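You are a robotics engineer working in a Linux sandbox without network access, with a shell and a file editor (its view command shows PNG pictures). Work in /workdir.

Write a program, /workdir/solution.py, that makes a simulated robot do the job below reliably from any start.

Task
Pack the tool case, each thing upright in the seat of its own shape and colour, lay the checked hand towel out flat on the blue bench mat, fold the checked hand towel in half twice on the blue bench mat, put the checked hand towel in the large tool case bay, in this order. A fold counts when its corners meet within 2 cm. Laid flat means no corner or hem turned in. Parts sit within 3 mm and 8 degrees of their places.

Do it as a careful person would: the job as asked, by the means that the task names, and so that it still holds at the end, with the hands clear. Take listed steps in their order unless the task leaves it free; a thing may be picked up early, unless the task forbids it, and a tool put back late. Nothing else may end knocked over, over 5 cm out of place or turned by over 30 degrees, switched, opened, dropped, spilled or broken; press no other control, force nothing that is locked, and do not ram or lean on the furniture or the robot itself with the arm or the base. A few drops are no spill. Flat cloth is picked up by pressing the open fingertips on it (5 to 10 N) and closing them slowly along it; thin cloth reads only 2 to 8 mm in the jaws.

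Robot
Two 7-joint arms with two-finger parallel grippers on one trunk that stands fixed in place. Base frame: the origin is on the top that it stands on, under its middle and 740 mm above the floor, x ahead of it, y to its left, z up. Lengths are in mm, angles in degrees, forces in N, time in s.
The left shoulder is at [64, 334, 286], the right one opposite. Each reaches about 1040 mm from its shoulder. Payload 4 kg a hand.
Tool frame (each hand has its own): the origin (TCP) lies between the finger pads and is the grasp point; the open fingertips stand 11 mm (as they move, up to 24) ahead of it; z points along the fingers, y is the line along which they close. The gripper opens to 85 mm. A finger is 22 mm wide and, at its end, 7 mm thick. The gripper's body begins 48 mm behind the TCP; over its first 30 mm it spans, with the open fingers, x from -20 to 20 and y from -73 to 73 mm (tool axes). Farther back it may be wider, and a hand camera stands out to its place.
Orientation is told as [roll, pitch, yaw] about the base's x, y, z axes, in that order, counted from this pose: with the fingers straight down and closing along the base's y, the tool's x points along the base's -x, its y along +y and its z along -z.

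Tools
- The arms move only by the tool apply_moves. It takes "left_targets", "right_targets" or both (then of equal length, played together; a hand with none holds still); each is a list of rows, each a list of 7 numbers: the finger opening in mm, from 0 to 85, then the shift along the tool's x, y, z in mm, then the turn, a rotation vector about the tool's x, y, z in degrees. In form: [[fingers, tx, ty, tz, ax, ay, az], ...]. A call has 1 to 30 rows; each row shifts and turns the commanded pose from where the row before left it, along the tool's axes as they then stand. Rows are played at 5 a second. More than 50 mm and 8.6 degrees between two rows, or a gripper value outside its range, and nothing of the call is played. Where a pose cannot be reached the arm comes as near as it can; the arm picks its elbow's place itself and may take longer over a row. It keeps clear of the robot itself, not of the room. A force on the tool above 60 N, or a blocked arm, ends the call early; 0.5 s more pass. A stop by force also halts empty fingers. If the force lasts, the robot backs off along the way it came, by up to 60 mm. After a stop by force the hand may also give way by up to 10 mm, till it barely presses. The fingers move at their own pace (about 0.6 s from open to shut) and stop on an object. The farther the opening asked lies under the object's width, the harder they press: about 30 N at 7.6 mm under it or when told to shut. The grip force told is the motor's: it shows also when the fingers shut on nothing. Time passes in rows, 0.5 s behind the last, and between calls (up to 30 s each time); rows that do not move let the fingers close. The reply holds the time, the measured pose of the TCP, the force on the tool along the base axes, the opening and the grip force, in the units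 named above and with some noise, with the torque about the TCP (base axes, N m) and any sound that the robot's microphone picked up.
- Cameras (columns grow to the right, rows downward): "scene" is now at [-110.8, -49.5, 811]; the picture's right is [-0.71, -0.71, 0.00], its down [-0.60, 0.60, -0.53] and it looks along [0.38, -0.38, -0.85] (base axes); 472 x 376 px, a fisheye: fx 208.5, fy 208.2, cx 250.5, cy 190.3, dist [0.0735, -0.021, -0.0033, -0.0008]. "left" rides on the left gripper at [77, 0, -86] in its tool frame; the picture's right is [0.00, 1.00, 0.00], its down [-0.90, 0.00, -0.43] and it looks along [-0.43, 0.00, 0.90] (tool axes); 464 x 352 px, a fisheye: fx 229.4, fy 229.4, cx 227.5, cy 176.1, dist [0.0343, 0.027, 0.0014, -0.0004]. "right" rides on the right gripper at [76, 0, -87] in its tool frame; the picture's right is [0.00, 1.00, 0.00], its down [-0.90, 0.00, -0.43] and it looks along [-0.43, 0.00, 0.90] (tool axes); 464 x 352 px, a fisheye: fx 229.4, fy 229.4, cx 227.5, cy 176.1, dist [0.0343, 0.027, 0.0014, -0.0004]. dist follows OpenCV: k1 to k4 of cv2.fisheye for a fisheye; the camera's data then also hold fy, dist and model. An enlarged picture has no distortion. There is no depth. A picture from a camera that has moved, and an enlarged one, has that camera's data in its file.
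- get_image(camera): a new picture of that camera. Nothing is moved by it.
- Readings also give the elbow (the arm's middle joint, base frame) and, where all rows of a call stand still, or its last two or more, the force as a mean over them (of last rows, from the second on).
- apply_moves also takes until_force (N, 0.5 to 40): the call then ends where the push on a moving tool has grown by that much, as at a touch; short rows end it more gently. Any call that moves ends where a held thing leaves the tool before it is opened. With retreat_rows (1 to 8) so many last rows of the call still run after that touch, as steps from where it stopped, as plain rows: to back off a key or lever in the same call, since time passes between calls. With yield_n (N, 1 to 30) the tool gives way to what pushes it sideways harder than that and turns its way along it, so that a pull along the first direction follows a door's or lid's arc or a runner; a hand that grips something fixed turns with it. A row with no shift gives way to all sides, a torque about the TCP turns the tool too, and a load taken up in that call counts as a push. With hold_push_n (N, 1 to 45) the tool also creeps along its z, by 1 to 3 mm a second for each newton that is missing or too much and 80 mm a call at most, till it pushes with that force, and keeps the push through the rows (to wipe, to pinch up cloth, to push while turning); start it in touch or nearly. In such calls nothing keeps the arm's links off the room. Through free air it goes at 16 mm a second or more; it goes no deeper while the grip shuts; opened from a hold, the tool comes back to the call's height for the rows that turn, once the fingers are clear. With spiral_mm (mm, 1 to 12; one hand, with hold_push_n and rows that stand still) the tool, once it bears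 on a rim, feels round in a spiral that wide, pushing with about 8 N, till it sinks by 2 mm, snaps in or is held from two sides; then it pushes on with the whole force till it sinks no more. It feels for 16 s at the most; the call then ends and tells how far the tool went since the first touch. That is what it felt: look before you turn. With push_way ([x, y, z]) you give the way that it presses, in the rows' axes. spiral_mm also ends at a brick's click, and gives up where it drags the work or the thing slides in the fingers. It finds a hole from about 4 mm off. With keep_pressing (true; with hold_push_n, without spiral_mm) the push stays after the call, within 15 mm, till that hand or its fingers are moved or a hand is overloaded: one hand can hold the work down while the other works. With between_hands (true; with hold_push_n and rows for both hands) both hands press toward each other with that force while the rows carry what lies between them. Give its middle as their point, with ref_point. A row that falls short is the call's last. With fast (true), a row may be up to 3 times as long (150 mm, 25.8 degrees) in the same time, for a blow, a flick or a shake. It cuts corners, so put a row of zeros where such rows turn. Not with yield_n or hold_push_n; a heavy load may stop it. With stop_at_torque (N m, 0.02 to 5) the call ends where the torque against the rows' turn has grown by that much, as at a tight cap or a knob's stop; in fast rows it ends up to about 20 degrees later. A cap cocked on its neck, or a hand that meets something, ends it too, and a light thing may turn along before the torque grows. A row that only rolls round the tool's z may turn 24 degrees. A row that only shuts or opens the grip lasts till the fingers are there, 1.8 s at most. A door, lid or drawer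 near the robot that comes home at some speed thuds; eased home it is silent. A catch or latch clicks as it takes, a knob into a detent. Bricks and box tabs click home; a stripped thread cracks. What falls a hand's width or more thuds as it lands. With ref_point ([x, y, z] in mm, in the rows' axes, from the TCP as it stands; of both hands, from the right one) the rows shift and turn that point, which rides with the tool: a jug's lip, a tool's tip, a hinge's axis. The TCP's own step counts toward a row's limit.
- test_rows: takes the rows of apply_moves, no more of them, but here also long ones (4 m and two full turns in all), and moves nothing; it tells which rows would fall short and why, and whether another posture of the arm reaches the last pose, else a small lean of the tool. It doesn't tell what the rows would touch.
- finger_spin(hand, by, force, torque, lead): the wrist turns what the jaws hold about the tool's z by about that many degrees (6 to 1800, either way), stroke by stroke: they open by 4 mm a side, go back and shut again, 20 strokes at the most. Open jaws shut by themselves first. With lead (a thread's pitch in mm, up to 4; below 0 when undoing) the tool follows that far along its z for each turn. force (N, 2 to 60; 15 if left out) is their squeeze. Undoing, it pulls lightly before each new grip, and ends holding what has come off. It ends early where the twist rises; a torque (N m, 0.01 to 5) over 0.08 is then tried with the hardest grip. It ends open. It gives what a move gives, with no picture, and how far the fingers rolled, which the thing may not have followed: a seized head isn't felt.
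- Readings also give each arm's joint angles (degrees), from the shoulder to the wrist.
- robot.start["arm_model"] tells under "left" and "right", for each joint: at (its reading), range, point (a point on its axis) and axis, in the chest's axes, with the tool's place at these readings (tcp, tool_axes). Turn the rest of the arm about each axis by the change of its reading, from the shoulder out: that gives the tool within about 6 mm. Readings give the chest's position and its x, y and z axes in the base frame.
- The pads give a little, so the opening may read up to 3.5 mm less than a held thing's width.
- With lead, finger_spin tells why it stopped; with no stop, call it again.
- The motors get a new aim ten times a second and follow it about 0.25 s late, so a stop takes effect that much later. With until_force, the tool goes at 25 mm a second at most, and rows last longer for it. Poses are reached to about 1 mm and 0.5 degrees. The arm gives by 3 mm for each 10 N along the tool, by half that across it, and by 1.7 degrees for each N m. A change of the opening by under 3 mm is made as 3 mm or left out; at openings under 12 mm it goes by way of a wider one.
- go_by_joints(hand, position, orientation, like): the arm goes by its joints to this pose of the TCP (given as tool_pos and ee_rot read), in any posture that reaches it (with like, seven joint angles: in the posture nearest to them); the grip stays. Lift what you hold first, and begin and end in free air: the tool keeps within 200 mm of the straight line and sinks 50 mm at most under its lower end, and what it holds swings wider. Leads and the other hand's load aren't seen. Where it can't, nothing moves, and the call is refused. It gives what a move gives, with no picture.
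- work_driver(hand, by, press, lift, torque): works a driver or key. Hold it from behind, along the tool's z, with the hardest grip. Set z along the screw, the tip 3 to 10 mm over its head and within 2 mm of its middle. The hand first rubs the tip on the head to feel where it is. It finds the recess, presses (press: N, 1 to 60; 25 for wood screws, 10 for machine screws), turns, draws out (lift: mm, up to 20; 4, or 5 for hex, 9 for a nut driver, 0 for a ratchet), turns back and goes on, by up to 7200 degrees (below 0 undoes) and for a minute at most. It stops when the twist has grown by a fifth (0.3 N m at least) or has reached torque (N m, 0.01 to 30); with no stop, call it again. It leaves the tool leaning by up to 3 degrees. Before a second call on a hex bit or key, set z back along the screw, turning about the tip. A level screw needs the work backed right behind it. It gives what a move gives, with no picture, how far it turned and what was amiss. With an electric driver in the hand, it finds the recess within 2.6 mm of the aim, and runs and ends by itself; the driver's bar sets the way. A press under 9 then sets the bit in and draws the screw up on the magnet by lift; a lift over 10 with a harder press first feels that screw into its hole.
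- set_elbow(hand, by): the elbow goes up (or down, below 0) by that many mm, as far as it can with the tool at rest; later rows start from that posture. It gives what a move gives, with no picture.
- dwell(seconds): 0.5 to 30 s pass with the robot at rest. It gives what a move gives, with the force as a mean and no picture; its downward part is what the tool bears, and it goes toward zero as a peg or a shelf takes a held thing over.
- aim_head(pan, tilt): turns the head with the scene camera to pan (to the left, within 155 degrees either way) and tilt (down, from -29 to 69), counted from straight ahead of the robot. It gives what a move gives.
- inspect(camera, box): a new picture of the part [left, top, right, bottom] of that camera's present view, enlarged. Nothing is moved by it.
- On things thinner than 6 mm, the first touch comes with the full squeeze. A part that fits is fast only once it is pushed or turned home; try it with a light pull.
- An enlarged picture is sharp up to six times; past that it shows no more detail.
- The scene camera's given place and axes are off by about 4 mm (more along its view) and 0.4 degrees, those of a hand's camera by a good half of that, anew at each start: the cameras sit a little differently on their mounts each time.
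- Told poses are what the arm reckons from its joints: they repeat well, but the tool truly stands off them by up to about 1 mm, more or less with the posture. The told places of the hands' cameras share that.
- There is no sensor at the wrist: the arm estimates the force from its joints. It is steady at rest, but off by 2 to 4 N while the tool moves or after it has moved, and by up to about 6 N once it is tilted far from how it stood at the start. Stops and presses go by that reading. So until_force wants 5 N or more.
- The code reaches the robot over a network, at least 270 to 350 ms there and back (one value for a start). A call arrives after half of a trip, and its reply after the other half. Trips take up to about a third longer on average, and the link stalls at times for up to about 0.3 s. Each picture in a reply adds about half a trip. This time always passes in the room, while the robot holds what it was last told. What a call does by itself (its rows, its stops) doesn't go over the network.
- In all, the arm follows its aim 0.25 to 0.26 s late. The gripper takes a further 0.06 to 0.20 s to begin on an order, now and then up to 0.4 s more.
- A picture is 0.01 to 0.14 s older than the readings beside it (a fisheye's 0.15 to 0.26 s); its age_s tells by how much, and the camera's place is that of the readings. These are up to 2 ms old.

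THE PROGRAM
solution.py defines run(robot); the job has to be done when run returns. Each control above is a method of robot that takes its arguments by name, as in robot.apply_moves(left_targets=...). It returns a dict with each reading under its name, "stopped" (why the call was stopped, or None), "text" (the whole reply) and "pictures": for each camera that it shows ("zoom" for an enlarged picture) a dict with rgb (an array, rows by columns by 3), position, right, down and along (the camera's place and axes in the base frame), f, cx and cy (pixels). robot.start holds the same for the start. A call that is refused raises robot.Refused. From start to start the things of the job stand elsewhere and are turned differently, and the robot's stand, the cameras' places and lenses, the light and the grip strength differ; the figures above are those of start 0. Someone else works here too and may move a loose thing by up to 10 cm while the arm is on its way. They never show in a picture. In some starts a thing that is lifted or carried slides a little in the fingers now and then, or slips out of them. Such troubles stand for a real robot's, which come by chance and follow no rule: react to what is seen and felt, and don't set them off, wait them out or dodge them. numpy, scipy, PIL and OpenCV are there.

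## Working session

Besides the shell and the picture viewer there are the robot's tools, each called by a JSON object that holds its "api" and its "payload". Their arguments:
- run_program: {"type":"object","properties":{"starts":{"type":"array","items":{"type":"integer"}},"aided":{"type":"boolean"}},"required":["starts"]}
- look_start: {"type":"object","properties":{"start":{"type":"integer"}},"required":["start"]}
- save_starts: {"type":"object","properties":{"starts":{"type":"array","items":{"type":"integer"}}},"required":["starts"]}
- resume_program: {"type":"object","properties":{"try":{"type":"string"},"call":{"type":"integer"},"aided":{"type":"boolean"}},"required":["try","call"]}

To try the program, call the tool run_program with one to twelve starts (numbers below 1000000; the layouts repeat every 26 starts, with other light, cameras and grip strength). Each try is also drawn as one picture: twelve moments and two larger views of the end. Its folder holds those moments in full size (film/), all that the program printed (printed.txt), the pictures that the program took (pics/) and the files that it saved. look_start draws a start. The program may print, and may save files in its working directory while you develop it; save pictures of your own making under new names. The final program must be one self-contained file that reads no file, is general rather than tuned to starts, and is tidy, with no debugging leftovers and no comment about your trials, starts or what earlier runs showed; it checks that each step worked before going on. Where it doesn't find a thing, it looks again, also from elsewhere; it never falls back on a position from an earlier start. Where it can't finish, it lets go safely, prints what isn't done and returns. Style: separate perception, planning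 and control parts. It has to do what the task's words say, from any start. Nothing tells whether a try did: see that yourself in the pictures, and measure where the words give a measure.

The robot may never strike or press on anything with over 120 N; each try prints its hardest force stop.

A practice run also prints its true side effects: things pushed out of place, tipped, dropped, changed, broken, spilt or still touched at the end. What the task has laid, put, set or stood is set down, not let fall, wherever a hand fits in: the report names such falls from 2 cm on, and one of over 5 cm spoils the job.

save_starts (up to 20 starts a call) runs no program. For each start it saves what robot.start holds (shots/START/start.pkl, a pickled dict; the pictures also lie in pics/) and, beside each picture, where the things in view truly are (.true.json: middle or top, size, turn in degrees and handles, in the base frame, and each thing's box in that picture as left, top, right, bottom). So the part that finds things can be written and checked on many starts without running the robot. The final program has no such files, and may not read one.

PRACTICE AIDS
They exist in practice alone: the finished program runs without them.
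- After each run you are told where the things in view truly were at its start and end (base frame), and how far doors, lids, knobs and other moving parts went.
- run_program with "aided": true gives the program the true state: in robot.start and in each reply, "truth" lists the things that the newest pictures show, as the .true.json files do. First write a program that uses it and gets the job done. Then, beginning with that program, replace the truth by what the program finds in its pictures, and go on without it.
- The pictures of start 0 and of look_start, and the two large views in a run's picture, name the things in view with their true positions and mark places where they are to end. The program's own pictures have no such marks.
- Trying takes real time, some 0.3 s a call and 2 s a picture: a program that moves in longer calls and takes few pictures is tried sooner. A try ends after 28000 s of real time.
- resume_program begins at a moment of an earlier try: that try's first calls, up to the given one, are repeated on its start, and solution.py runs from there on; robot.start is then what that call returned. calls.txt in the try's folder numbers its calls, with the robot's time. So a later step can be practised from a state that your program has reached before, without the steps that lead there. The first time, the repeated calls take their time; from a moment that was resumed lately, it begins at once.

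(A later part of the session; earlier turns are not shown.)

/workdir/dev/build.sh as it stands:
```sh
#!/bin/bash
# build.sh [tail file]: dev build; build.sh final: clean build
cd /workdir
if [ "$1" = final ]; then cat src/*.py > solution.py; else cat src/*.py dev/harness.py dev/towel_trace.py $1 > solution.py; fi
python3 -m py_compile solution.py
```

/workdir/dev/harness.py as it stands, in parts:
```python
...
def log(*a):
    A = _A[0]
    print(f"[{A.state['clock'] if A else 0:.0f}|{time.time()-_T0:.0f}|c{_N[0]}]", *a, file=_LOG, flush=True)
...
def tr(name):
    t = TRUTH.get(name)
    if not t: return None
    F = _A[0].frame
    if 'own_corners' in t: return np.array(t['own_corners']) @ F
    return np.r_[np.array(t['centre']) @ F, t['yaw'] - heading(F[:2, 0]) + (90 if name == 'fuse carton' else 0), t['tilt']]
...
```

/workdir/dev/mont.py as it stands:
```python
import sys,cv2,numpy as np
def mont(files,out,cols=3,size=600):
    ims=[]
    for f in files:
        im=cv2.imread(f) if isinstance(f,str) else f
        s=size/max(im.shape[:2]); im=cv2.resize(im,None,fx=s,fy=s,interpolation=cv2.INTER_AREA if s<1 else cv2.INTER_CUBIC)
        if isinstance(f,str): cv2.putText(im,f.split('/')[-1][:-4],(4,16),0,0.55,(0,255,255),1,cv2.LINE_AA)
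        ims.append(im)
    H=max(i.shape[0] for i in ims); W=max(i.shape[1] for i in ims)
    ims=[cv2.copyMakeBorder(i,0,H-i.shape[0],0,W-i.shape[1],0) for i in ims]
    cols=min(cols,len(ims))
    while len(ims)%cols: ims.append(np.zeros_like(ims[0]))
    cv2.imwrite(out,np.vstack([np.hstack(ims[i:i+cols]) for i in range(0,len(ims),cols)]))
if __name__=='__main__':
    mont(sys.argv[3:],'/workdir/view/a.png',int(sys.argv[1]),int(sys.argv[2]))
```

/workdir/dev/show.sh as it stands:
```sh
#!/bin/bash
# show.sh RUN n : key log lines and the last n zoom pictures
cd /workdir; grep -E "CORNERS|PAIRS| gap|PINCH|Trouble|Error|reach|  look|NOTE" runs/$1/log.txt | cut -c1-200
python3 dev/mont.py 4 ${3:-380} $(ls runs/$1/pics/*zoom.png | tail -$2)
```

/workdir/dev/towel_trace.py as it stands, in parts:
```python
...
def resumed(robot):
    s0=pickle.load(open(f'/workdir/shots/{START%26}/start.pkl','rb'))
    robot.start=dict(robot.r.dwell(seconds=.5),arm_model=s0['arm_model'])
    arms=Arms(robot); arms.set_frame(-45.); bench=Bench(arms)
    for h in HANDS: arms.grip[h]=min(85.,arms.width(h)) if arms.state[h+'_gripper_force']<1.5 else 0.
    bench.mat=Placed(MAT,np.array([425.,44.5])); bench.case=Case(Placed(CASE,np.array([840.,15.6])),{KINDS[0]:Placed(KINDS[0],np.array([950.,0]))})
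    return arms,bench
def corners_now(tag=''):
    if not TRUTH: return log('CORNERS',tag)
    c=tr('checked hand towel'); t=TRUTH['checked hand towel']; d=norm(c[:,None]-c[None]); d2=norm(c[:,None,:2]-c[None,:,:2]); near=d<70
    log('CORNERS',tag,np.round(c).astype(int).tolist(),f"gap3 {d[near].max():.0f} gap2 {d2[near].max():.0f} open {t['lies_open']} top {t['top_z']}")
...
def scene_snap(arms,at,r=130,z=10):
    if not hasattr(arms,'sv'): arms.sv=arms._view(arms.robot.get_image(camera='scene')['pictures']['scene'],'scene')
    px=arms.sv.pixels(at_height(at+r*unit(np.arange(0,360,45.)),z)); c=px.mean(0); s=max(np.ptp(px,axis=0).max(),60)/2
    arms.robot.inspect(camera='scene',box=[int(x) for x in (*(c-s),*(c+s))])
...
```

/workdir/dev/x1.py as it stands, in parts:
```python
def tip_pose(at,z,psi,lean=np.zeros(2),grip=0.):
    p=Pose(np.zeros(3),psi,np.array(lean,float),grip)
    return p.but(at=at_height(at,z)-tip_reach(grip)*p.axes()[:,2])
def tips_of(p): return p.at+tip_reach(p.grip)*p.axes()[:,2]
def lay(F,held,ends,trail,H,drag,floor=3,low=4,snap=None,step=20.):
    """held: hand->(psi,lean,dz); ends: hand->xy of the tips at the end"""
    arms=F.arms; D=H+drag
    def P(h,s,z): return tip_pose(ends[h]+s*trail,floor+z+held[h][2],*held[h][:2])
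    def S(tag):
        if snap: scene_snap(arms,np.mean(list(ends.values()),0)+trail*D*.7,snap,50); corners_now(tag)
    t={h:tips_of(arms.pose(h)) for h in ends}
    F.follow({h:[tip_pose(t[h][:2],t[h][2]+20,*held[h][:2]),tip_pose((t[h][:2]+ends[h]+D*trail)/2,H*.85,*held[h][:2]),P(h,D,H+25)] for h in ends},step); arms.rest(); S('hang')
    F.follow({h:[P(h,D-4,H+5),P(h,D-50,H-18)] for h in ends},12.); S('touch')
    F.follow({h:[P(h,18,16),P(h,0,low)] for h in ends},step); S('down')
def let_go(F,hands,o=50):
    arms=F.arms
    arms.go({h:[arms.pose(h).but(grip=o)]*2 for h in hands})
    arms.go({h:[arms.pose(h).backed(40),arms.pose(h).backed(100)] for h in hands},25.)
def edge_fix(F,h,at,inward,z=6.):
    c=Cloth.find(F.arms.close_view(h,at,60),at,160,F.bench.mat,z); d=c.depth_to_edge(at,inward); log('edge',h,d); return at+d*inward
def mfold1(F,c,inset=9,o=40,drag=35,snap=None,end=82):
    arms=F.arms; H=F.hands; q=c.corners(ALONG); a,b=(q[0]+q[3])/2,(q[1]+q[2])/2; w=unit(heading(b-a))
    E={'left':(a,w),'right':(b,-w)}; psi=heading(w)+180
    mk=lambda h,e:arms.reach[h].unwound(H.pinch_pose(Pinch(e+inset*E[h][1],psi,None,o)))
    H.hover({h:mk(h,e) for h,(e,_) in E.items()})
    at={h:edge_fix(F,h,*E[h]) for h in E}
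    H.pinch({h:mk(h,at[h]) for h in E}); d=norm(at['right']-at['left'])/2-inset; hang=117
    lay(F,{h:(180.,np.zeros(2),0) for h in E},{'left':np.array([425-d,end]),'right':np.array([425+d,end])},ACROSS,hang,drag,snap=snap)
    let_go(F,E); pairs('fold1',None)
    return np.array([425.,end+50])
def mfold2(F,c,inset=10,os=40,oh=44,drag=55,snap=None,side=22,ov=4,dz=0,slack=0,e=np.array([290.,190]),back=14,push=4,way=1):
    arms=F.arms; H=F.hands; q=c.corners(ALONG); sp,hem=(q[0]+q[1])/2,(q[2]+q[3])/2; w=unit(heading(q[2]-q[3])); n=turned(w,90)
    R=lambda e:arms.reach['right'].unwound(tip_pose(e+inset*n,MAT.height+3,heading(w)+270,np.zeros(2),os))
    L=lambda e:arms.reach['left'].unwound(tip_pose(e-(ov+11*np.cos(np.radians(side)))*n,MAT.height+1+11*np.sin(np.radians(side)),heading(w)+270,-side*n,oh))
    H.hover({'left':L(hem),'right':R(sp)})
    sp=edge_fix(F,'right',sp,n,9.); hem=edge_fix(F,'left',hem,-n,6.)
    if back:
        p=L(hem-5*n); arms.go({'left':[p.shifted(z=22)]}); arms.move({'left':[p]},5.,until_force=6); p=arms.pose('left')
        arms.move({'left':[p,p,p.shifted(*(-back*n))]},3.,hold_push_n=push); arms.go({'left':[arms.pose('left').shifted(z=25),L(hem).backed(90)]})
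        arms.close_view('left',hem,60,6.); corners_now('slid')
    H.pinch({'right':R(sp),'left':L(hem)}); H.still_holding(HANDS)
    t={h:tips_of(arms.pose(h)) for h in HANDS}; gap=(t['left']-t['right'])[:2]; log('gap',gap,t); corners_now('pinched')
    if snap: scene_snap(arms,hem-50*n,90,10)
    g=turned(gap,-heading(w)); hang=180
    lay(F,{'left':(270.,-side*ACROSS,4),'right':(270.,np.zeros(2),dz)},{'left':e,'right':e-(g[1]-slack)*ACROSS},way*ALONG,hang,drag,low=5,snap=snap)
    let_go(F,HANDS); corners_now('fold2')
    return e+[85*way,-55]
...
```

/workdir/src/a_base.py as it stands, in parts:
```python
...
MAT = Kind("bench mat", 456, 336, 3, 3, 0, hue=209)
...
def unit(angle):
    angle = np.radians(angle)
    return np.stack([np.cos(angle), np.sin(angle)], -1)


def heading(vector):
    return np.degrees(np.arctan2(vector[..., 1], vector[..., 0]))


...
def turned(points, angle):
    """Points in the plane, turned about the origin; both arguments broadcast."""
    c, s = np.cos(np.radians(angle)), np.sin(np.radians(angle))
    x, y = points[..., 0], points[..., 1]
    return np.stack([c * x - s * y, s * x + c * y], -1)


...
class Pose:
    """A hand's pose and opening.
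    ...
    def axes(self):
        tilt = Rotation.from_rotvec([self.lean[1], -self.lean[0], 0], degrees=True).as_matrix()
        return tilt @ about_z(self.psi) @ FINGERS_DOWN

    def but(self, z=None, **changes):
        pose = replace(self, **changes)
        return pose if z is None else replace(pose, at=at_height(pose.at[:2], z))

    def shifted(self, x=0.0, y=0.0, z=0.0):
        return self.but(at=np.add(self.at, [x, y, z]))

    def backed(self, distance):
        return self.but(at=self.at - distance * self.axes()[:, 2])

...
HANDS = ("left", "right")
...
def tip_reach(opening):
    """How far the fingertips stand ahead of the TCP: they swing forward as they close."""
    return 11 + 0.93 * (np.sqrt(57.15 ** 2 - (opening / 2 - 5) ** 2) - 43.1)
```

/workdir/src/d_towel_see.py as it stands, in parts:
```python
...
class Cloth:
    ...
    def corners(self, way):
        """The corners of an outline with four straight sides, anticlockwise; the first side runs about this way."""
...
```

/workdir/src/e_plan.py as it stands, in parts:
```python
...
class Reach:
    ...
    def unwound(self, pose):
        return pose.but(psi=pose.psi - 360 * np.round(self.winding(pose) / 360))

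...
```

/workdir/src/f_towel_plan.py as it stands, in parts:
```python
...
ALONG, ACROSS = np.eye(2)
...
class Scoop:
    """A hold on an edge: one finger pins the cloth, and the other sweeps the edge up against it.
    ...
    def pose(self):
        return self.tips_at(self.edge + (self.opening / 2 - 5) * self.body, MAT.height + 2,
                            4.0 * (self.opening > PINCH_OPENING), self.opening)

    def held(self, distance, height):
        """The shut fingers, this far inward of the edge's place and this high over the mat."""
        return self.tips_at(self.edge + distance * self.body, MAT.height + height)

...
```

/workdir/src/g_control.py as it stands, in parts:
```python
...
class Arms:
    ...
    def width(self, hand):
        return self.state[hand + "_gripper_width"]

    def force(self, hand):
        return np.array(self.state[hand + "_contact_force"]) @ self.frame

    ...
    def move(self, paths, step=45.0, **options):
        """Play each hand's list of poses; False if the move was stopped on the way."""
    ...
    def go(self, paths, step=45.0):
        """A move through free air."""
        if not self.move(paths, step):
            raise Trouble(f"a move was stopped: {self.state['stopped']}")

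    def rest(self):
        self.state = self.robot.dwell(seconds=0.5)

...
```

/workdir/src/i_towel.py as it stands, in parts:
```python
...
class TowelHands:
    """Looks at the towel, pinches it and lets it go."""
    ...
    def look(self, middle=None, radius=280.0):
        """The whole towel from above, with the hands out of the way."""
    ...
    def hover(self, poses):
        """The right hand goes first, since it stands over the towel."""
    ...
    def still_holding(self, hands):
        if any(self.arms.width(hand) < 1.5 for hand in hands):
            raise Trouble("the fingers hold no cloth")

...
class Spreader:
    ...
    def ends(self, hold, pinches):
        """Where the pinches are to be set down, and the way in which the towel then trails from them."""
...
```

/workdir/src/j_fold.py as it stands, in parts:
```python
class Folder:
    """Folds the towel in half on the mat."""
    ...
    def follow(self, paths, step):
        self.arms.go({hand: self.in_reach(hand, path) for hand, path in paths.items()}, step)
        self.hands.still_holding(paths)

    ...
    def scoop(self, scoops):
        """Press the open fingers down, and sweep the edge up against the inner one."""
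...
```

View /workdir/view/a.png

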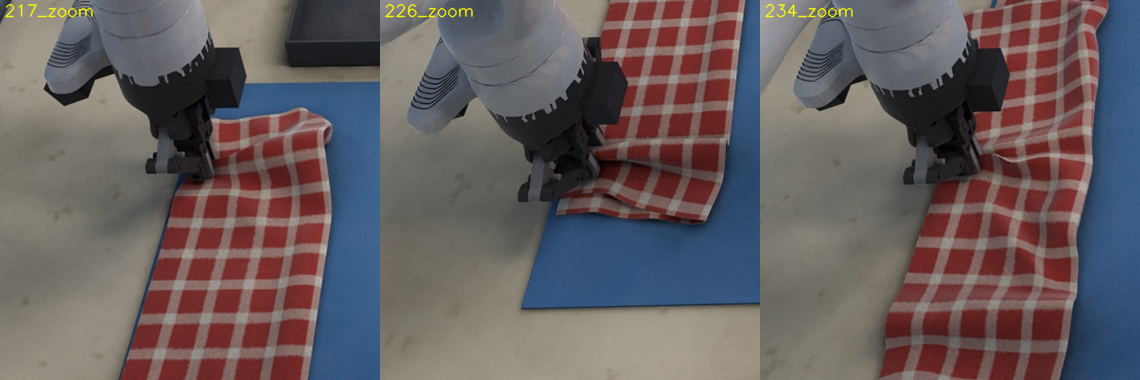

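```bash
cd /workdir; python3 - <<'E'
s=open('dev/xm.py').read()
s=s[:s.index('def mfold2')]
s+='''def firm_pinch(arms,poses,f):
    arms.go({h:[p.shifted(z=22)] for h,p in poses.items()}); arms.move({h:[p.shifted(z=-3)] for h,p in poses.items()},5.,until_force=10)
    arms.move({h:[arms.pose(h)]*4 for h in poses},hold_push_n=f,keep_pressing=True)
    rows={}; n=int(max(p.grip for p in poses.values())/4)-2
    for h in poses:
        p=arms.pose(h); o=p.grip
        rows[h]=[p.backed(tip_reach(g)-tip_reach(o)).but(grip=g) for g in np.linspace(o,12,n)]; rows[h]+=[rows[h][-1].but(grip=0)]*3
    arms.move(rows,hold_push_n=f); log('NOTE closed',[(arms.width(h),arms.force(h)) for h in poses])
    arms.go({h:[arms.pose(h).shifted(z=6)]*3 for h in poses}); log('PINCHED',[(arms.width(h),arms.state[h+'_gripper_force']) for h in poses])
def mfold2(F,c,inset=16,os=54,oh=54,drag=55,snap=None,side=22,ov=12,dz=0,slack=0,e=np.array([275.,190]),f=22,way=1,hang=174,lead=0):
    arms=F.arms; H=F.hands; q=c.corners(ALONG); sp,hem=(q[0]+q[1])/2,(q[2]+q[3])/2; w=unit(heading(q[2]-q[3])); n=turned(w,90)
    R=lambda e:arms.reach['right'].unwound(tip_pose(e+inset*n,MAT.height+3,heading(w)+270,np.zeros(2),os))
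    L=lambda e:arms.reach['left'].unwound(tip_pose(e-(ov+11*np.cos(np.radians(side)))*n,MAT.height+3+11*np.sin(np.radians(side)),heading(w)+270,-side*n,oh))
    H.hover({'left':L(hem),'right':R(sp)})
    sp=edge_fix(F,'right',sp,n,9.); hem=edge_fix(F,'left',hem,-n,6.)
    firm_pinch(arms,{'right':R(sp),'left':L(hem)},f); H.still_holding(HANDS)
    t={h:tips_of(arms.pose(h)) for h in HANDS}; gap=(t['left']-t['right'])[:2]; log('gap',gap,t); corners_now('pinched')
    if snap: scene_snap(arms,hem-50*n,90,10)
    g=turned(gap,-heading(w))
    lay(F,{'left':(270.,-side*ACROSS,4),'right':(270.,np.zeros(2),dz)},{'left':e,'right':e-(g[1]-slack)*ACROSS},way*ALONG,hang,drag,low=7,snap=snap)
    let_go(F,HANDS); corners_now('fold2')
    return e+[85*way,-55]
'''
open('dev/xm.py','w').write(s)
E
cat > dev/t_.py <<'E'
def dev(robot):
    arms,bench=resumed(robot); H=TowelHands(bench); F=Folder(H)
    c=H.look(np.array([425.,135]),220)
    c=H.look(mfold2(F,c,snap=150),140); corners_now('end2')
E
cat dev/xm.py dev/t_.py > dev/x1.py; dev/build.sh dev/x1.py
```

```text
(no output)
```

{"api": "resume_program", "payload": {"try": "082_start7", "call": 170, "aided": true}}

```text
start 7: the program ran to its end; ended at 394 s after 36 calls; force stops 0; side effects: none; picture: runs/085_start7/film.png
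truly, at the start (base frame, mm): solder reel middle [269.0, -480.0, 15.0], turned -136.0 degrees; signal finder middle [169.0, -443.0, 17.0], turned 62.0 degrees; flux tin middle [335.0, -571.0, 11.0], turned 112.0 degrees; aerial splitter middle [393.0, -614.0, 14.0], turned 162.0 degrees; fuse carton middle [249.0, -544.0, 12.0], turned 48.0 degrees; tape roll middle [420.0, -700.0, 10.0], turned -11.0 degrees; meter battery middle [503.0, -800.0, 9.0], turned 165.0 degrees; power adaptor middle [588.0, -827.0, 23.0], turned 51.0 degrees; checked hand towel middle [713.0, -225.0, 22.0], its own corners [[693.0, -289.0, 1.0], [576.0, -203.0, 2.0], [685.0, -142.0, 8.0], [827.0, -214.0, 1.0]], 27% lying open; blue bench mat top [332.0, -269.0, 3.0], turned -45.0 degrees; large tool case bay top [552.0, -530.0, 5.0], turned -45.0 degrees; tool case middle [605.0, -583.0, 18.0], turned -45.0 degrees
truly, at the end (base frame, mm): solder reel middle [269.0, -480.0, 15.0], turned -136.0 degrees; signal finder middle [169.0, -443.0, 17.0], turned 62.0 degrees; flux tin middle [335.0, -571.0, 11.0], turned 112.0 degrees; aerial splitter middle [393.0, -614.0, 14.0], turned 162.0 degrees; fuse carton middle [249.0, -544.0, 12.0], turned 48.0 degrees; meter battery middle [503.0, -800.0, 9.0], turned 165.0 degrees; power adaptor middle [588.0, -827.0, 23.0], turned 51.0 degrees; checked hand towel middle [357.0, -148.0, 8.0], its own corners [[459.0, -206.0, 4.0], [460.0, -174.0, 4.0], [474.0, -151.0, 2.0], [469.0, -159.0, 4.0]], 29% lying open; blue bench mat top [332.0, -269.0, 3.0], turned -45.0 degrees; large tool case bay top [552.0, -530.0, 5.0], turned -45.0 degrees
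```

```bash
cd /workdir; dev/show.sh 085_start7 5
```

```text
[337|6|c6]   look spread 0.50 flat False rect [428.3 139.2 393.7 139.9   0.9]
[364|53|c18] NOTE closed [(6.1, array([ -1.8, -18.2,  24.1])), (3.1, array([ 4.1, 14.8, 16. ]))]
[366|58|c19] PINCHED [(5.4, 4.8), (3.1, 28.1)]
[366|58|c19] gap [ 7.6 96.8] {'left': array([435.6, 181.1,   8.6]), 'right': array([428. ,  84.3,   5.2])}
[366|58|c19] CORNERS pinched [[248, 202, 5], [256, 204, 4], [600, 209, 4], [601, 201, 5]] gap3 9 gap2 9 open 0.45 top 27.0
[372|88|c24] CORNERS hang [[470, 177, 4], [491, 198, 10], [513, 226, 26], [510, 218, 24]] gap3 70 gap2 66 open 0.07 top 214.0
[374|103|c26] CORNERS touch [[470, 177, 4], [483, 202, 6], [499, 228, 2], [498, 219, 4]] gap3 58 gap2 58 open 0.12 top 180.0
[378|120|c28] CORNERS down [[470, 179, 4], [448, 202, 4], [443, 228, 2], [445, 220, 4]] gap3 56 gap2 56 open 0.27 top 33.0
[383|132|c30] CORNERS fold2 [[470, 179, 4], [448, 202, 4], [442, 228, 2], [444, 219, 4]] gap3 57 gap2 57 open 0.29 top 31.0
[393|142|c35]   look spread 0.28 flat False rect [357.4 151.2 214.9 164.3  -5.8]
[393|142|c35] CORNERS end2 [[470, 179, 4], [448, 202, 4], [442, 228, 2], [444, 219, 4]] gap3 57 gap2 57 open 0.29 top 31.0
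```

View /workdir/view/a.png

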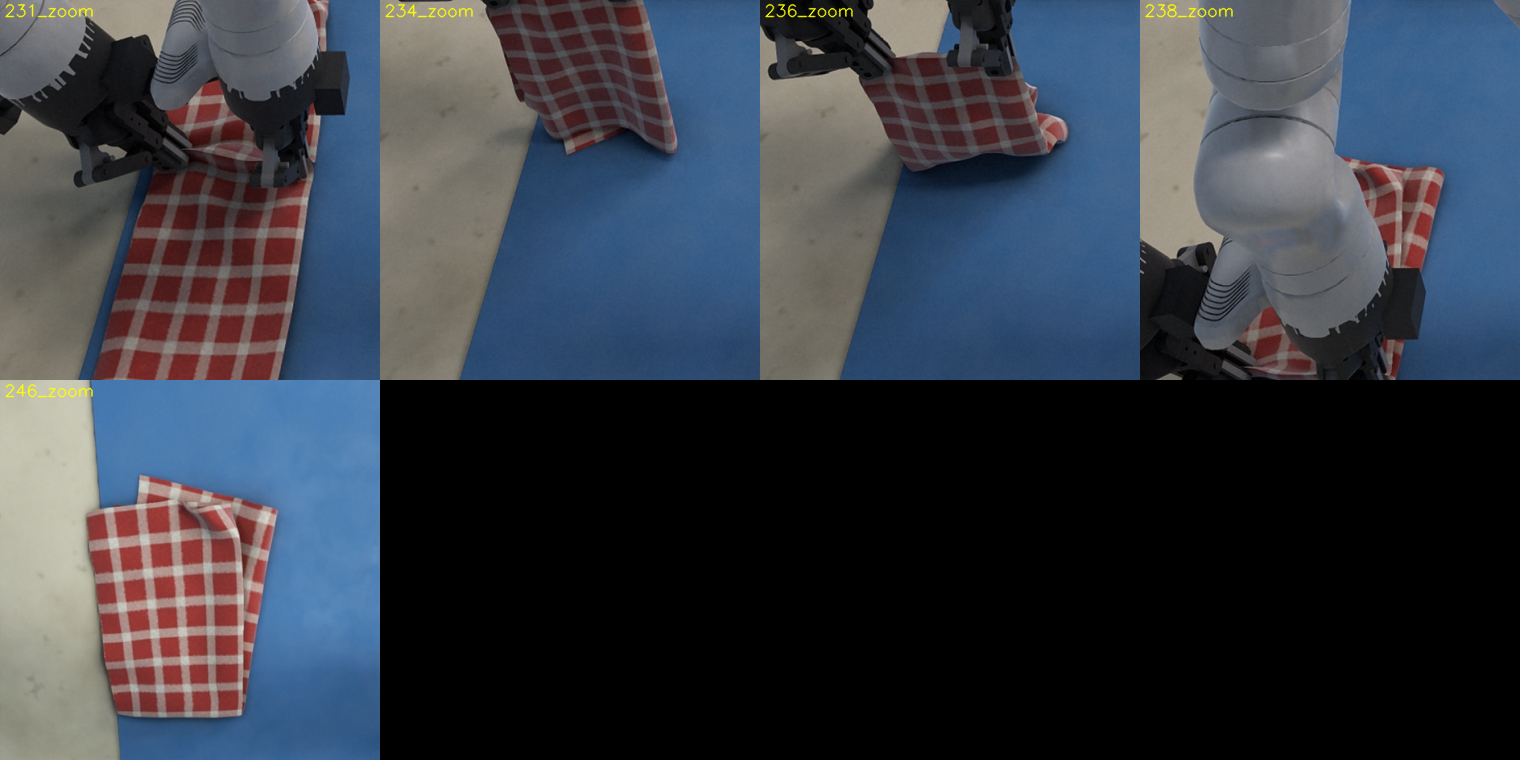

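```bash
cd /workdir; python3 - <<'E'
s=open('dev/xm.py').read()
s=s[:s.index('def mfold2')]
s=s.replace("end=82):","end=177):").replace("ACROSS,hang,drag,snap=snap)\n    let_go(F,E)","-ACROSS,hang,drag,snap=snap)\n    let_go(F,E)").replace("np.array([425.,end+50])","np.array([425.,end-50])")
s+='''def mfold2(F,c,inset=14,os=54,oh=54,drag=55,snap=None,side=33,ov=16,dz=0,slack=0,e=np.array([275.,185]),f=22,way=1,hang=174,mid=None):
    arms=F.arms; H=F.hands; q=c.corners(ALONG); hem,sp=(q[0]+q[1])/2,(q[2]+q[3])/2; w=unit(heading(q[2]-q[3])); n=turned(w,90)
    log('NOTE mids',hem,sp,tr('checked hand towel')[:,0].mean())
    if mid: hem[0]=sp[0]=mid
    R=lambda e:arms.reach['right'].unwound(tip_pose(e+ov*n,MAT.height+3,heading(w)+270,np.zeros(2),oh))
    L=lambda e:arms.reach['left'].unwound(tip_pose(e-inset*n,MAT.height+3+11*np.sin(np.radians(side)),heading(w)+270,-side*n,os))
    H.hover({'left':L(sp),'right':R(hem)})
    sp=edge_fix(F,'left',sp,-n,9.); hem=edge_fix(F,'right',hem,n,6.)
    firm_pinch(arms,{'right':R(hem),'left':L(sp)},f); H.still_holding(HANDS)
    t={h:tips_of(arms.pose(h)) for h in HANDS}; gap=(t['left']-t['right'])[:2]; log('gap',gap,t); corners_now('pinched')
    if snap: scene_snap(arms,hem+50*n,90,10)
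    g=turned(gap,-heading(w))
    lay(F,{'left':(270.,-side*ACROSS,6),'right':(270.,np.zeros(2),dz)},{'left':e,'right':e-(g[1]-slack)*ACROSS},way*ALONG,hang,drag,low=7,snap=snap)
    let_go(F,HANDS); corners_now('fold2')
    return e+[85*way,-55]
'''
open('dev/xm.py','w').write(s)
E
cat > dev/t_.py <<'E'
def dev(robot):
    arms,bench=resumed(robot); H=TowelHands(bench); F=Folder(H)
    c=H.look(np.array([425.,110]),220)
    c=H.look(mfold2(F,c,snap=150,mid=423),140); corners_now('end2')
E
cat dev/xm.py dev/t_.py > dev/x1.py; dev/build.sh dev/x1.py
```

```text
(no output)
```

{"api": "resume_program", "payload": {"try": "081_start7", "call": 170, "aided": true}}

```text
start 7: the program ran to its end; ended at 386 s after 31 calls; force stops 0; side effects: none; picture: runs/086_start7/film.png
truly, at the start (base frame, mm): solder reel middle [269.0, -480.0, 15.0], turned -136.0 degrees; signal finder middle [169.0, -443.0, 17.0], turned 62.0 degrees; flux tin middle [335.0, -571.0, 11.0], turned 112.0 degrees; aerial splitter middle [393.0, -614.0, 14.0], turned 162.0 degrees; fuse carton middle [249.0, -544.0, 12.0], turned 48.0 degrees; tape roll middle [420.0, -700.0, 10.0], turned -11.0 degrees; meter battery middle [503.0, -800.0, 9.0], turned 165.0 degrees; power adaptor middle [588.0, -827.0, 23.0], turned 51.0 degrees; checked hand towel middle [713.0, -225.0, 22.0], its own corners [[693.0, -289.0, 1.0], [576.0, -203.0, 2.0], [685.0, -142.0, 8.0], [827.0, -214.0, 1.0]], 27% lying open; blue bench mat top [332.0, -269.0, 3.0], turned -45.0 degrees; large tool case bay top [552.0, -530.0, 5.0], turned -45.0 degrees; tool case middle [605.0, -583.0, 18.0], turned -45.0 degrees
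truly, at the end (base frame, mm): signal finder middle [169.0, -443.0, 17.0], turned 62.0 degrees; flux tin middle [335.0, -571.0, 11.0], turned 112.0 degrees; aerial splitter middle [393.0, -614.0, 14.0], turned 162.0 degrees; tape roll middle [420.0, -700.0, 10.0], turned -11.0 degrees; meter battery middle [503.0, -800.0, 9.0], turned 165.0 degrees; power adaptor middle [588.0, -827.0, 23.0], turned 51.0 degrees; checked hand towel middle [355.0, -150.0, 12.0], its own corners [[377.0, -242.0, 9.0], [392.0, -253.0, 4.0], [387.0, -261.0, 6.0], [382.0, -261.0, 11.0]], 26% lying open; blue bench mat top [332.0, -269.0, 3.0], turned -45.0 degrees; large tool case bay top [552.0, -530.0, 5.0], turned -45.0 degrees; lamp starter middle [-7.0, -78.0, 17.0], turned -45.0 degrees; phone charger middle [-35.0, -191.0, 24.0], turned -30.0 degrees; fan capacitor middle [-131.0, -117.0, 25.0], turned -45.0 degrees
_path>.Trouble: a move was stopped: stopped in row 5 (left hand): the arm was blocked; the commanded pose is now the measured one
```

```bash
cd /workdir; dev/show.sh 086_start7 5 300
```

```text
[338|77|c6]   look spread 0.50 flat False rect [426.2 110.7 402.3 138.9  -1. ]
[338|77|c6] NOTE mids [424.5  43. ] [428.7 179.2] 422.14274836836887
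[366|129|c18] NOTE closed [(7.5, array([ 1.7, -0.1, 21.9])), (8.5, array([-6.2,  3. , 24.4]))]
[367|135|c19] PINCHED [(6.5, 6.3), (8.2, 16.0)]
[367|135|c19] gap [-0.2 85. ] {'left': array([423.7, 144.6,  10.1]), 'right': array([423.9,  59.6,   5.6])}
[367|135|c19] CORNERS pinched [[245, 45, 5], [245, 48, 4], [604, 45, 4], [598, 38, 4]] gap3 9 gap2 9 open 0.45 top 25.0
[373|164|c24] CORNERS hang [[482, 82, 17], [487, 93, 10], [514, 87, 10], [520, 77, 21]] gap3 38 gap2 38 open 0.06 top 213.0
[376|177|c26] CORNERS touch [[479, 91, 4], [504, 97, 4], [515, 92, 4], [536, 88, 4]] gap3 57 gap2 57 open 0.12 top 179.0
[380|195|c28] CORNERS down [[437, 95, 9], [455, 99, 4], [458, 89, 6], [455, 86, 10]] gap3 22 gap2 22 open 0.24 top 34.0
    raise Trouble(f"a move was stopped: {self.state['stopped']}")
<run_path>.Trouble: a move was stopped: stopped in row 5 (left hand): the arm was blocked; the commanded pose is now the measured one
```

View /workdir/view/a.png

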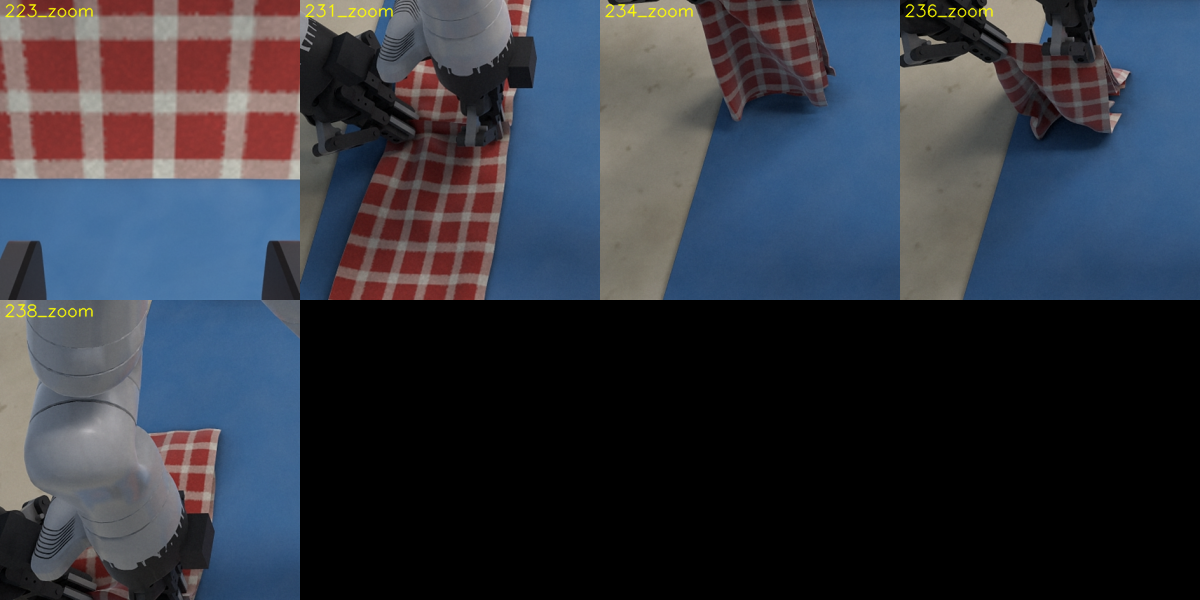

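```bash
cd /workdir; grep -E "\|c(1[3-9]|2[0-9]|3[0-9])\]" runs/086_start7/log.txt | grep -vE "view|CORN|NOTE" | sed -E 's/ e\[[^]]*\]//g' | cut -c1-290; python3 dev/mont.py 1 700 runs/086_start7/film/$(ls runs/086_start7/film | tail -1); sed -n 1,75p src/e_plan.py
```

```text
[351|87|c14] edge right -2.0
[353|88|c15] firm_pinch<mfold2 r [423.1  56.6  47.9 268.9  -0.1  -0.2  54. ] w53.0 gf0.1 F[1.1 0.9 0.1] j[11, 28, -4, 135, 6, 17, 24] el-30 l [423.1 166.1  50.3 269.1  -0.5 -32.9  54. ] w53.0 gf0.1 F[-1.   1.3 -0.6] j[50, 61, 22, 67, -56, 72, -55] el251 
[355|91|c16] firm_pinch<mfold2 r [423.5  57.9  25.6 268.9  -0.   -0.1  54. ] w53.7 gf1.2 F[ 1.2 -0.9  6.9] j[12, 32, -3, 136, 7, 12, 23] el-6 l [422.9 166.7  27.2 269.1  -0.4 -32.9  54. ] w53.7 gf0.6 F[-2.2  1.6  2.2] j[49, 63, 22, 67, -56, 70, -53] el253 
[357|98|c17] firm_pinch<mfold2 r [423.6  57.7  24.4 268.9  -0.1   0.   54. ] w56.8 gf7.2 F[ 0.4 -3.4 23. ] j[12, 32, -3, 136, 7, 12, 23] el-6 l [424.1 161.4  25.6 269.2  -0.7 -32.9  54. ] w56.1 gf6.4 F[-4.7  6.3 18.3] j[50, 64, 21, 66, -56, 70, -54] el251 
[366|129|c18] firm_pinch<mfold2 r [423.9  59.8  29.4 269.1   0.1   0.3   0. ] w7.5 gf9.0 F[ 1.7 -0.1 21.9] j[12, 32, -3, 136, 7, 13, 23] el-10 l [424.1 157.6  29.9 268.8  -0.7 -33.4   0. ] w8.5 gf17.2 F[-6.2  3.  24.4] j[50, 63, 21, 66, -56, 71, -54] el252 
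[367|135|c19] firm_pinch<mfold2 r [423.9  59.5  29.5 269.1   0.    0.3   0. ] w6.5 gf6.3 F[3.  1.1 6.2] j[12, 32, -3, 136, 7, 13, 23] el-11 l [424.  157.7  30.  268.8  -0.6 -33.3   0. ] w8.2 gf16.0 F[-2.8  1.2 15.4] j[50, 63, 21, 66, -56, 70, -54] el251 
[367|135|c19] PINCHED [(6.5, 6.3), (8.2, 16.0)]
[367|135|c19] gap [-0.2 85. ] {'left': array([423.7, 144.6,  10.1]), 'right': array([423.9,  59.6,   5.6])}
[372|156|c22] follow<lay l [502.5 197.5 216.5 270.1   1.7 -32.7   0. ] w4.4 gf6.2 F[-0.8  1.2 -0.5] j[42, 63, 22, 27, -52, 96, -80] el302 r [503.6  99.6 221.7 270.   -0.1  -0.2   0. ] w6.1 gf5.1 F[ 1.8  0.5 -2.6] j[1, 14, -7, 107, 2, 59, 36] el-121 
[376|174|c25] follow<lay l [453.9 197.6 184.3 270.    0.1 -33.    0. ] w4.4 gf6.6 F[ 1.5  2.5 -1.6] j[46, 56, 24, 50, -52, 88, -68] el278 r [453.7  99.4 182.9 270.1  -0.    0.1   0. ] w6.1 gf5.2 F[ 3.9  0.1 -1.8] j[6, 14, -9, 116, 3, 50, 29] el-117 
[380|192|c27] follow<lay l [275.  197.6  36.9 270.2   0.2 -33.    0. ] w4.4 gf5.7 F[2.1 1.1 0. ] j[46, 49, 19, 102, -59, 58, -33] el274 r [275.6 101.4  35.4 270.    0.2  -0.1   0. ] w7.1 gf8.2 F[4.9 1.7 3.2] j[42, 30, -4, 135, 9, 15, -9] el22 
[384|204|c29] let_go<mfold2 l [275.2 197.4  36.9 270.1   0.2 -33.   50. ] w50.0 gf0.2 F[ 1.7  1.  -0.5] j[46, 49, 19, 102, -59, 58, -33] el274 r [275.3 101.1  35.7 270.    0.3  -0.1  50. ] w49.6 gf0.1 F[ 1.2  2.5 -1.4] j[42, 30, -4, 135, 9, 15, -9] el21 
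[386|208|c30] let_go<mfold2 l [271.6 233.8 104.7 269.4  -0.6 -33.4  50. ] w50.3 gf0.1 F[-0.4  2.5 -2.9] j[44, 43, 22, 99, -51, 67, -38] el289 r [275.6 101.9 119.6 270.1  -0.1   0.3  50. ] w49.6 gf0.1 F[ 1.7 -0.4 -2. ] j[37, 17, -10, 130, 5, 34, -5] el-74 stopped in row 5 (left hand): the a
[386|208|c30] Traceback (most recent call last):
[386|208|c30] end, cpu 1.198341355


# =============================================================================
# Planning: reach, room for the fingers, and grips on the parts
# =============================================================================

class Reach:
    """A quick guess of what an arm reaches, from its shoulder, its links and its wrist."""

    def __init__(self, model, chest_position, chest_axes):
        points = np.array(model["point"], float)
        self.shoulder = chest_position + chest_axes @ np.r_[points[0, :2], points[1, 2]]
        self.hand_length = norm(np.array(model["tcp"]) - points[5])
        upper, fore = norm(points[3] - points[1]), norm(points[5] - points[3])
        self.longest = upper + fore
        self.shortest = np.sqrt(upper ** 2 + fore ** 2 + 2 * upper * fore * unit(model["range"][3][1])[0])

    def wrist(self, pose):
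        return pose.backed(self.hand_length).at - self.shoulder

    def spare(self, pose):
        """How far the wrist stays from the nearest and farthest that it can be."""
        distance = norm(self.wrist(pose))
        return min(distance - self.shortest, self.longest - distance)

    def winding(self, pose):
        """The last joint's angle, about; it stops short of half a turn either way."""
        return pose.psi - 180 - heading(self.wrist(pose))

    def unwound(self, pose):
        return pose.but(psi=pose.psi - 360 * np.round(self.winding(pose) / 360))

    def eased(self, pose, spare=25.0):
        """The pose with as little more lean as brings it well into reach."""
        outward = unit(heading(pose.at[:2] - self.shoulder[:2]))
        far = norm(self.wrist(pose)) > (self.shortest + self.longest) / 2
        for lean in np.arange(0.0, 50.0, 2.0):
            eased = pose.but(lean=pose.lean + outward * (lean if far else -lean))
            if self.spare(eased) >= spare:
                break
        return eased


@lru_cache(maxsize=64)
def hand_solids(opening):
    """Points round each pad, each finger's links, the gripper's body and the camera, in the tool's axes."""
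    def finger(side, rises):
        return np.array([(x * (11 if rise < 35 else 20), side * (opening / 2 + out), tip_reach(opening) - rise)
                         for rise in rises for x in (-1, 0, 1) for out in (0, np.interp(rise, (15, 48), (7.5, 31)))])

    def across(*places):
        return np.array([(x, y, z) for x, z in places for y in (-35, 0, 35)], float)

    return ([finger(side, rises) for side in (-1, 1) for rises in ((0, 8, 15), (15, 23, 31, 40, 48, 62))]
            + [across((-20, -48), (20, -48), (-38, -80), (38, -80)), across((60, -70), (92, -80))])


def clearance(pose, things):
    """The least gap between the hand and upright things, and between its body and the bench."""
    local = np.vstack(hand_solids(pose.grip))
    points = pose.at + local @ pose.axes().T
    least = points[local[:, 2] < -20, 2].min() - MAT.height - 5
    for thing in things:
        beside, above = thing.beyond(points[:, :2]), points[:, 2] - thing.foot - thing.kind.height
        least = min(least, np.maximum(beside, above).min())
    return least


@dataclass(eq=False)
class Grip:
    """A way to take a part: the hand's pose at it, open, and the part's width between the fingers."""
    part: Placed
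    pose: Pose
    width: float
    cost: float = 0.0
```

View /workdir/view/a.png

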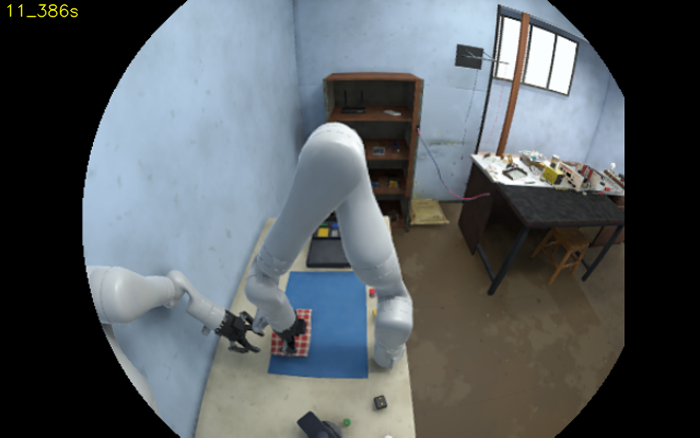

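```bash
cd /workdir; python3 - <<'E'
s=open('dev/xm.py').read()
a=s.index('def lay('); b=s.index('def edge_fix')
s=s[:a]+'''def lay(F,held,ends,trail,H,drag,floor=3,low=4,snap=None,step=20.,lead=30,ramp=100,above=10,dip=25):
    """held: hand->(psi,lean,dz); ends: hand->xy of the tips at the end; H: hanging length"""
    arms=F.arms; D=H+drag
    def P(h,s,z,l=0): return tip_pose(ends[h]+s*trail,floor+z+held[h][2],held[h][0],held[h][1]+l*trail)
    def S(tag):
        if snap: scene_snap(arms,np.mean(list(ends.values()),0)+trail*D*.7,snap,50); corners_now(tag)
    t={h:tips_of(arms.pose(h)) for h in ends}; pre=above*ramp/dip/2
    F.follow({h:[tip_pose(t[h][:2],t[h][2]+20,*held[h][:2]),tip_pose((t[h][:2]+ends[h]+D*trail)/2,H*.85,*held[h][:2]),P(h,D+pre,H+25)] for h in ends},step); arms.rest(); S('hang')
    F.follow({h:[P(h,D+pre,H+above),P(h,D,H),P(h,D-ramp,H-dip,lead/2)] for h in ends},14.); S('touch')
    F.follow({h:[P(h,18,16+low,lead),P(h,0,low,lead)] for h in ends},step); S('down')
def let_go(F,hands,o=36):
    arms=F.arms
    arms.go({h:[arms.pose(h).but(grip=o)]*2 for h in hands})
    arms.go({h:[arms.pose(h).shifted(*(-25*arms.pose(h).axes()[:2,2]),35),arms.pose(h).shifted(z=110)] for h in hands},25.)
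'''+s[b:]
s=s.replace("sp=edge_fix(F,'left',sp,-n,9.); hem=edge_fix(F,'right',hem,n,6.)","hem=edge_fix(F,'right',hem,n,6.); sp=hem+134*n")
s=s.replace("inset=14,os=54,oh=54,drag=55,snap=None,side=33,ov=16,dz=0,slack=0,e=np.array([275.,185]),f=22,way=1,hang=174","inset=7,os=54,oh=54,drag=60,snap=None,side=30,ov=13,dz=0,slack=0,e=np.array([250.,180]),f=22,way=1,hang=188")
s=s.replace("H.hover({'left':L(sp),'right':R(hem)})","H.hover({'left':L(sp).shifted(0,-35,10),'right':R(hem)})")
s=s.replace("hang=117","hang=124")
open('dev/xm.py','w').write(s)
E
cat > dev/t_.py <<'E'
def dev(robot):
    arms,bench=resumed(robot); H=TowelHands(bench); F=Folder(H)
    c=H.look(np.array([425.,110]),220)
    c=H.look(mfold2(F,c,snap=150,mid=423),140); corners_now('end2')
    arms.go({'right':[Pose(np.array([600.,0,330]),270.)]}); scene_snap(arms,np.array([340.,130]),130)
E
cat dev/xm.py dev/t_.py > dev/x1.py; dev/build.sh dev/x1.py
```

```text
(no output)
```

{"api": "resume_program", "payload": {"try": "081_start7", "call": 170, "aided": true}}

```text
start 7: the program ran to its end; ended at 398 s after 34 calls; force stops 0; side effects: none; picture: runs/087_start7/film.png
truly, at the start (base frame, mm): solder reel middle [269.0, -480.0, 15.0], turned -136.0 degrees; signal finder middle [169.0, -443.0, 17.0], turned 62.0 degrees; flux tin middle [335.0, -571.0, 11.0], turned 112.0 degrees; aerial splitter middle [393.0, -614.0, 14.0], turned 162.0 degrees; fuse carton middle [249.0, -544.0, 12.0], turned 48.0 degrees; tape roll middle [420.0, -700.0, 10.0], turned -11.0 degrees; meter battery middle [503.0, -800.0, 9.0], turned 165.0 degrees; power adaptor middle [588.0, -827.0, 23.0], turned 51.0 degrees; checked hand towel middle [713.0, -225.0, 22.0], its own corners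 [[693.0, -289.0, 1.0], [576.0, -203.0, 2.0], [685.0, -142.0, 8.0], [827.0, -214.0, 1.0]], 27% lying open; blue bench mat top [332.0, -269.0, 3.0], turned -45.0 degrees; large tool case bay top [552.0, -530.0, 5.0], turned -45.0 degrees; tool case middle [605.0, -583.0, 18.0], turned -45.0 degrees
truly, at the end (base frame, mm): solder reel middle [269.0, -480.0, 15.0], turned -136.0 degrees; signal finder middle [169.0, -443.0, 17.0], turned 62.0 degrees; flux tin middle [335.0, -571.0, 11.0], turned 112.0 degrees; aerial splitter middle [393.0, -614.0, 14.0], turned 162.0 degrees; fuse carton middle [249.0, -544.0, 12.0], turned 48.0 degrees; tape roll middle [420.0, -700.0, 10.0], turned -11.0 degrees; meter battery middle [503.0, -800.0, 9.0], turned 165.0 degrees; power adaptor middle [588.0, -827.0, 23.0], turned 51.0 degrees; checked hand towel middle [329.0, -145.0, 8.0], its own corners [[355.0, -248.0, 4.0], [362.0, -255.0, 4.0], [362.0, -257.0, 6.0], [356.0, -256.0, 7.0]], 26% lying open; blue bench mat top [332.0, -269.0, 3.0], turned -45.0 degrees; large tool case bay top [552.0, -530.0, 5.0], turned -45.0 degrees; tool case middle [605.0, -583.0, 18.0], turned -45.0 degrees
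```

```bash
cd /workdir; dev/show.sh 087_start7 6 300
```

```text
[338|8|c6]   look spread 0.50 flat False rect [426.3 110.7 402.3 138.9  -1. ]
[338|8|c6] NOTE mids [421.8  43.1] [429.6 179.2] 422.14274836836887
[362|74|c14] NOTE closed [(6.8, array([ 1.6,  0.1, 21.6])), (6.5, array([-7.1,  2.5, 24.2]))]
[364|81|c15] PINCHED [(6.1, 6.7), (6.1, 7.9)]
[364|81|c15] gap [  3.7 103. ] {'left': array([427.6, 158.5,   8.5]), 'right': array([423.9,  55.5,   5.6])}
[364|81|c15] CORNERS pinched [[244, 50, 5], [244, 52, 4], [604, 41, 4], [600, 37, 4]] gap3 6 gap2 6 open 0.46 top 30.0
[370|120|c20] CORNERS hang [[508, 73, 30], [508, 75, 24], [526, 79, 25], [537, 76, 33]] gap3 30 gap2 29 open 0.07 top 233.0
[374|147|c22] CORNERS touch [[448, 84, 4], [461, 86, 4], [466, 90, 4], [464, 83, 5]] gap3 19 gap2 19 open 0.1 top 194.0
[378|175|c24] CORNERS down [[426, 76, 4], [436, 76, 5], [438, 74, 6], [433, 71, 7]] gap3 12 gap2 11 open 0.25 top 35.0
[382|184|c26] CORNERS fold2 [[426, 76, 4], [436, 76, 4], [438, 74, 6], [433, 71, 7]] gap3 12 gap2 11 open 0.26 top 23.0
[392|194|c31]   look spread 0.26 flat False rect [332.1 133.8 203.3 141.    3.2]
[392|194|c31] CORNERS end2 [[426, 76, 4], [436, 76, 4], [438, 74, 6], [433, 71, 7]] gap3 12 gap2 11 open 0.26 top 23.0
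```

View /workdir/view/a.png

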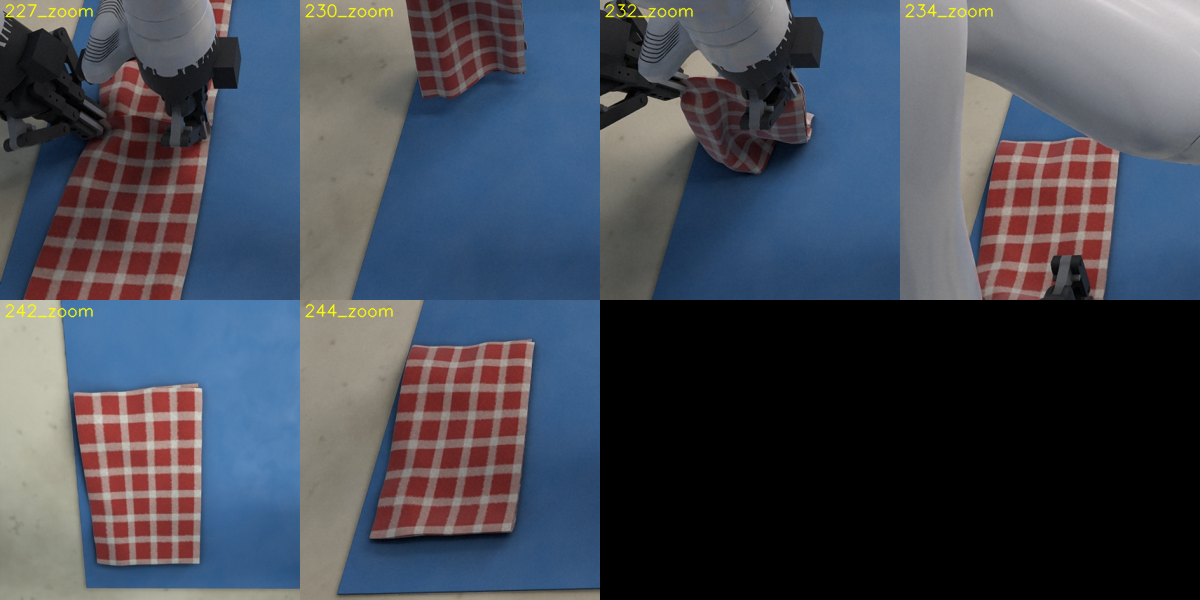

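```bash
cd /workdir; cat >> dev/xm.py <<'E'
def stow(F,c,o=50,inset=60,snap=None,lead=15,low=9,endv=98,hang=165):
    arms=F.arms; H=F.hands; q=c.corners(ALONG); body=unit(heading(q[1]-q[0])); n=turned(body,90)
    sc=Scoop(q[0],n,body,inset,o,heading(body)+270)
    H.hover({'right':arms.reach['right'].unwound(sc.pose())})
    e=edge_fix(F,'right',sc.edge,body,10.); sc=replace(sc,corner=e-inset*n)
    F.scoop({'right':sc}); corners_now('held')
    def P(xy,z,psi=180.,l=0): return tip_pose(np.array(xy,float),z,psi,-l*ACROSS)
    t=tips_of(arms.pose('right'))[:2]; U=765+(inset-67)
    def S(tag):
        if snap: scene_snap(arms,tips_of(arms.pose('right'))[:2]-[0,40],snap,90); corners_now(tag)
    F.follow({'right':[P(t,25,270.),P(t+50*body,.75*hang,270.),P(t+140*body,hang+50,270.)]},18.); S('lifted')
    F.follow({'right':[P([U-80,-130],hang+70),P([U,-170],hang+45),P([U,-160],hang+12)]},25.); S('hang')
    F.follow({'right':[P([U,-60],hang-5),P([U,endv-25],40,180.,lead),P([U,endv],5+low,180.,lead)]},14.); S('down')
    let_go(F,['right']); corners_now('stowed')
    return np.array([765.,15])
E
cat > dev/t_.py <<'E'
def dev(robot):
    arms,bench=resumed(robot); H=TowelHands(bench); F=Folder(H)
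    c=H.look(np.array([335.,135]),140)
    c=H.look(stow(F,c,snap=150),140); corners_now('end3')
E
cat dev/xm.py dev/t_.py > dev/x1.py; dev/build.sh dev/x1.py
```

```text
(no output)
```

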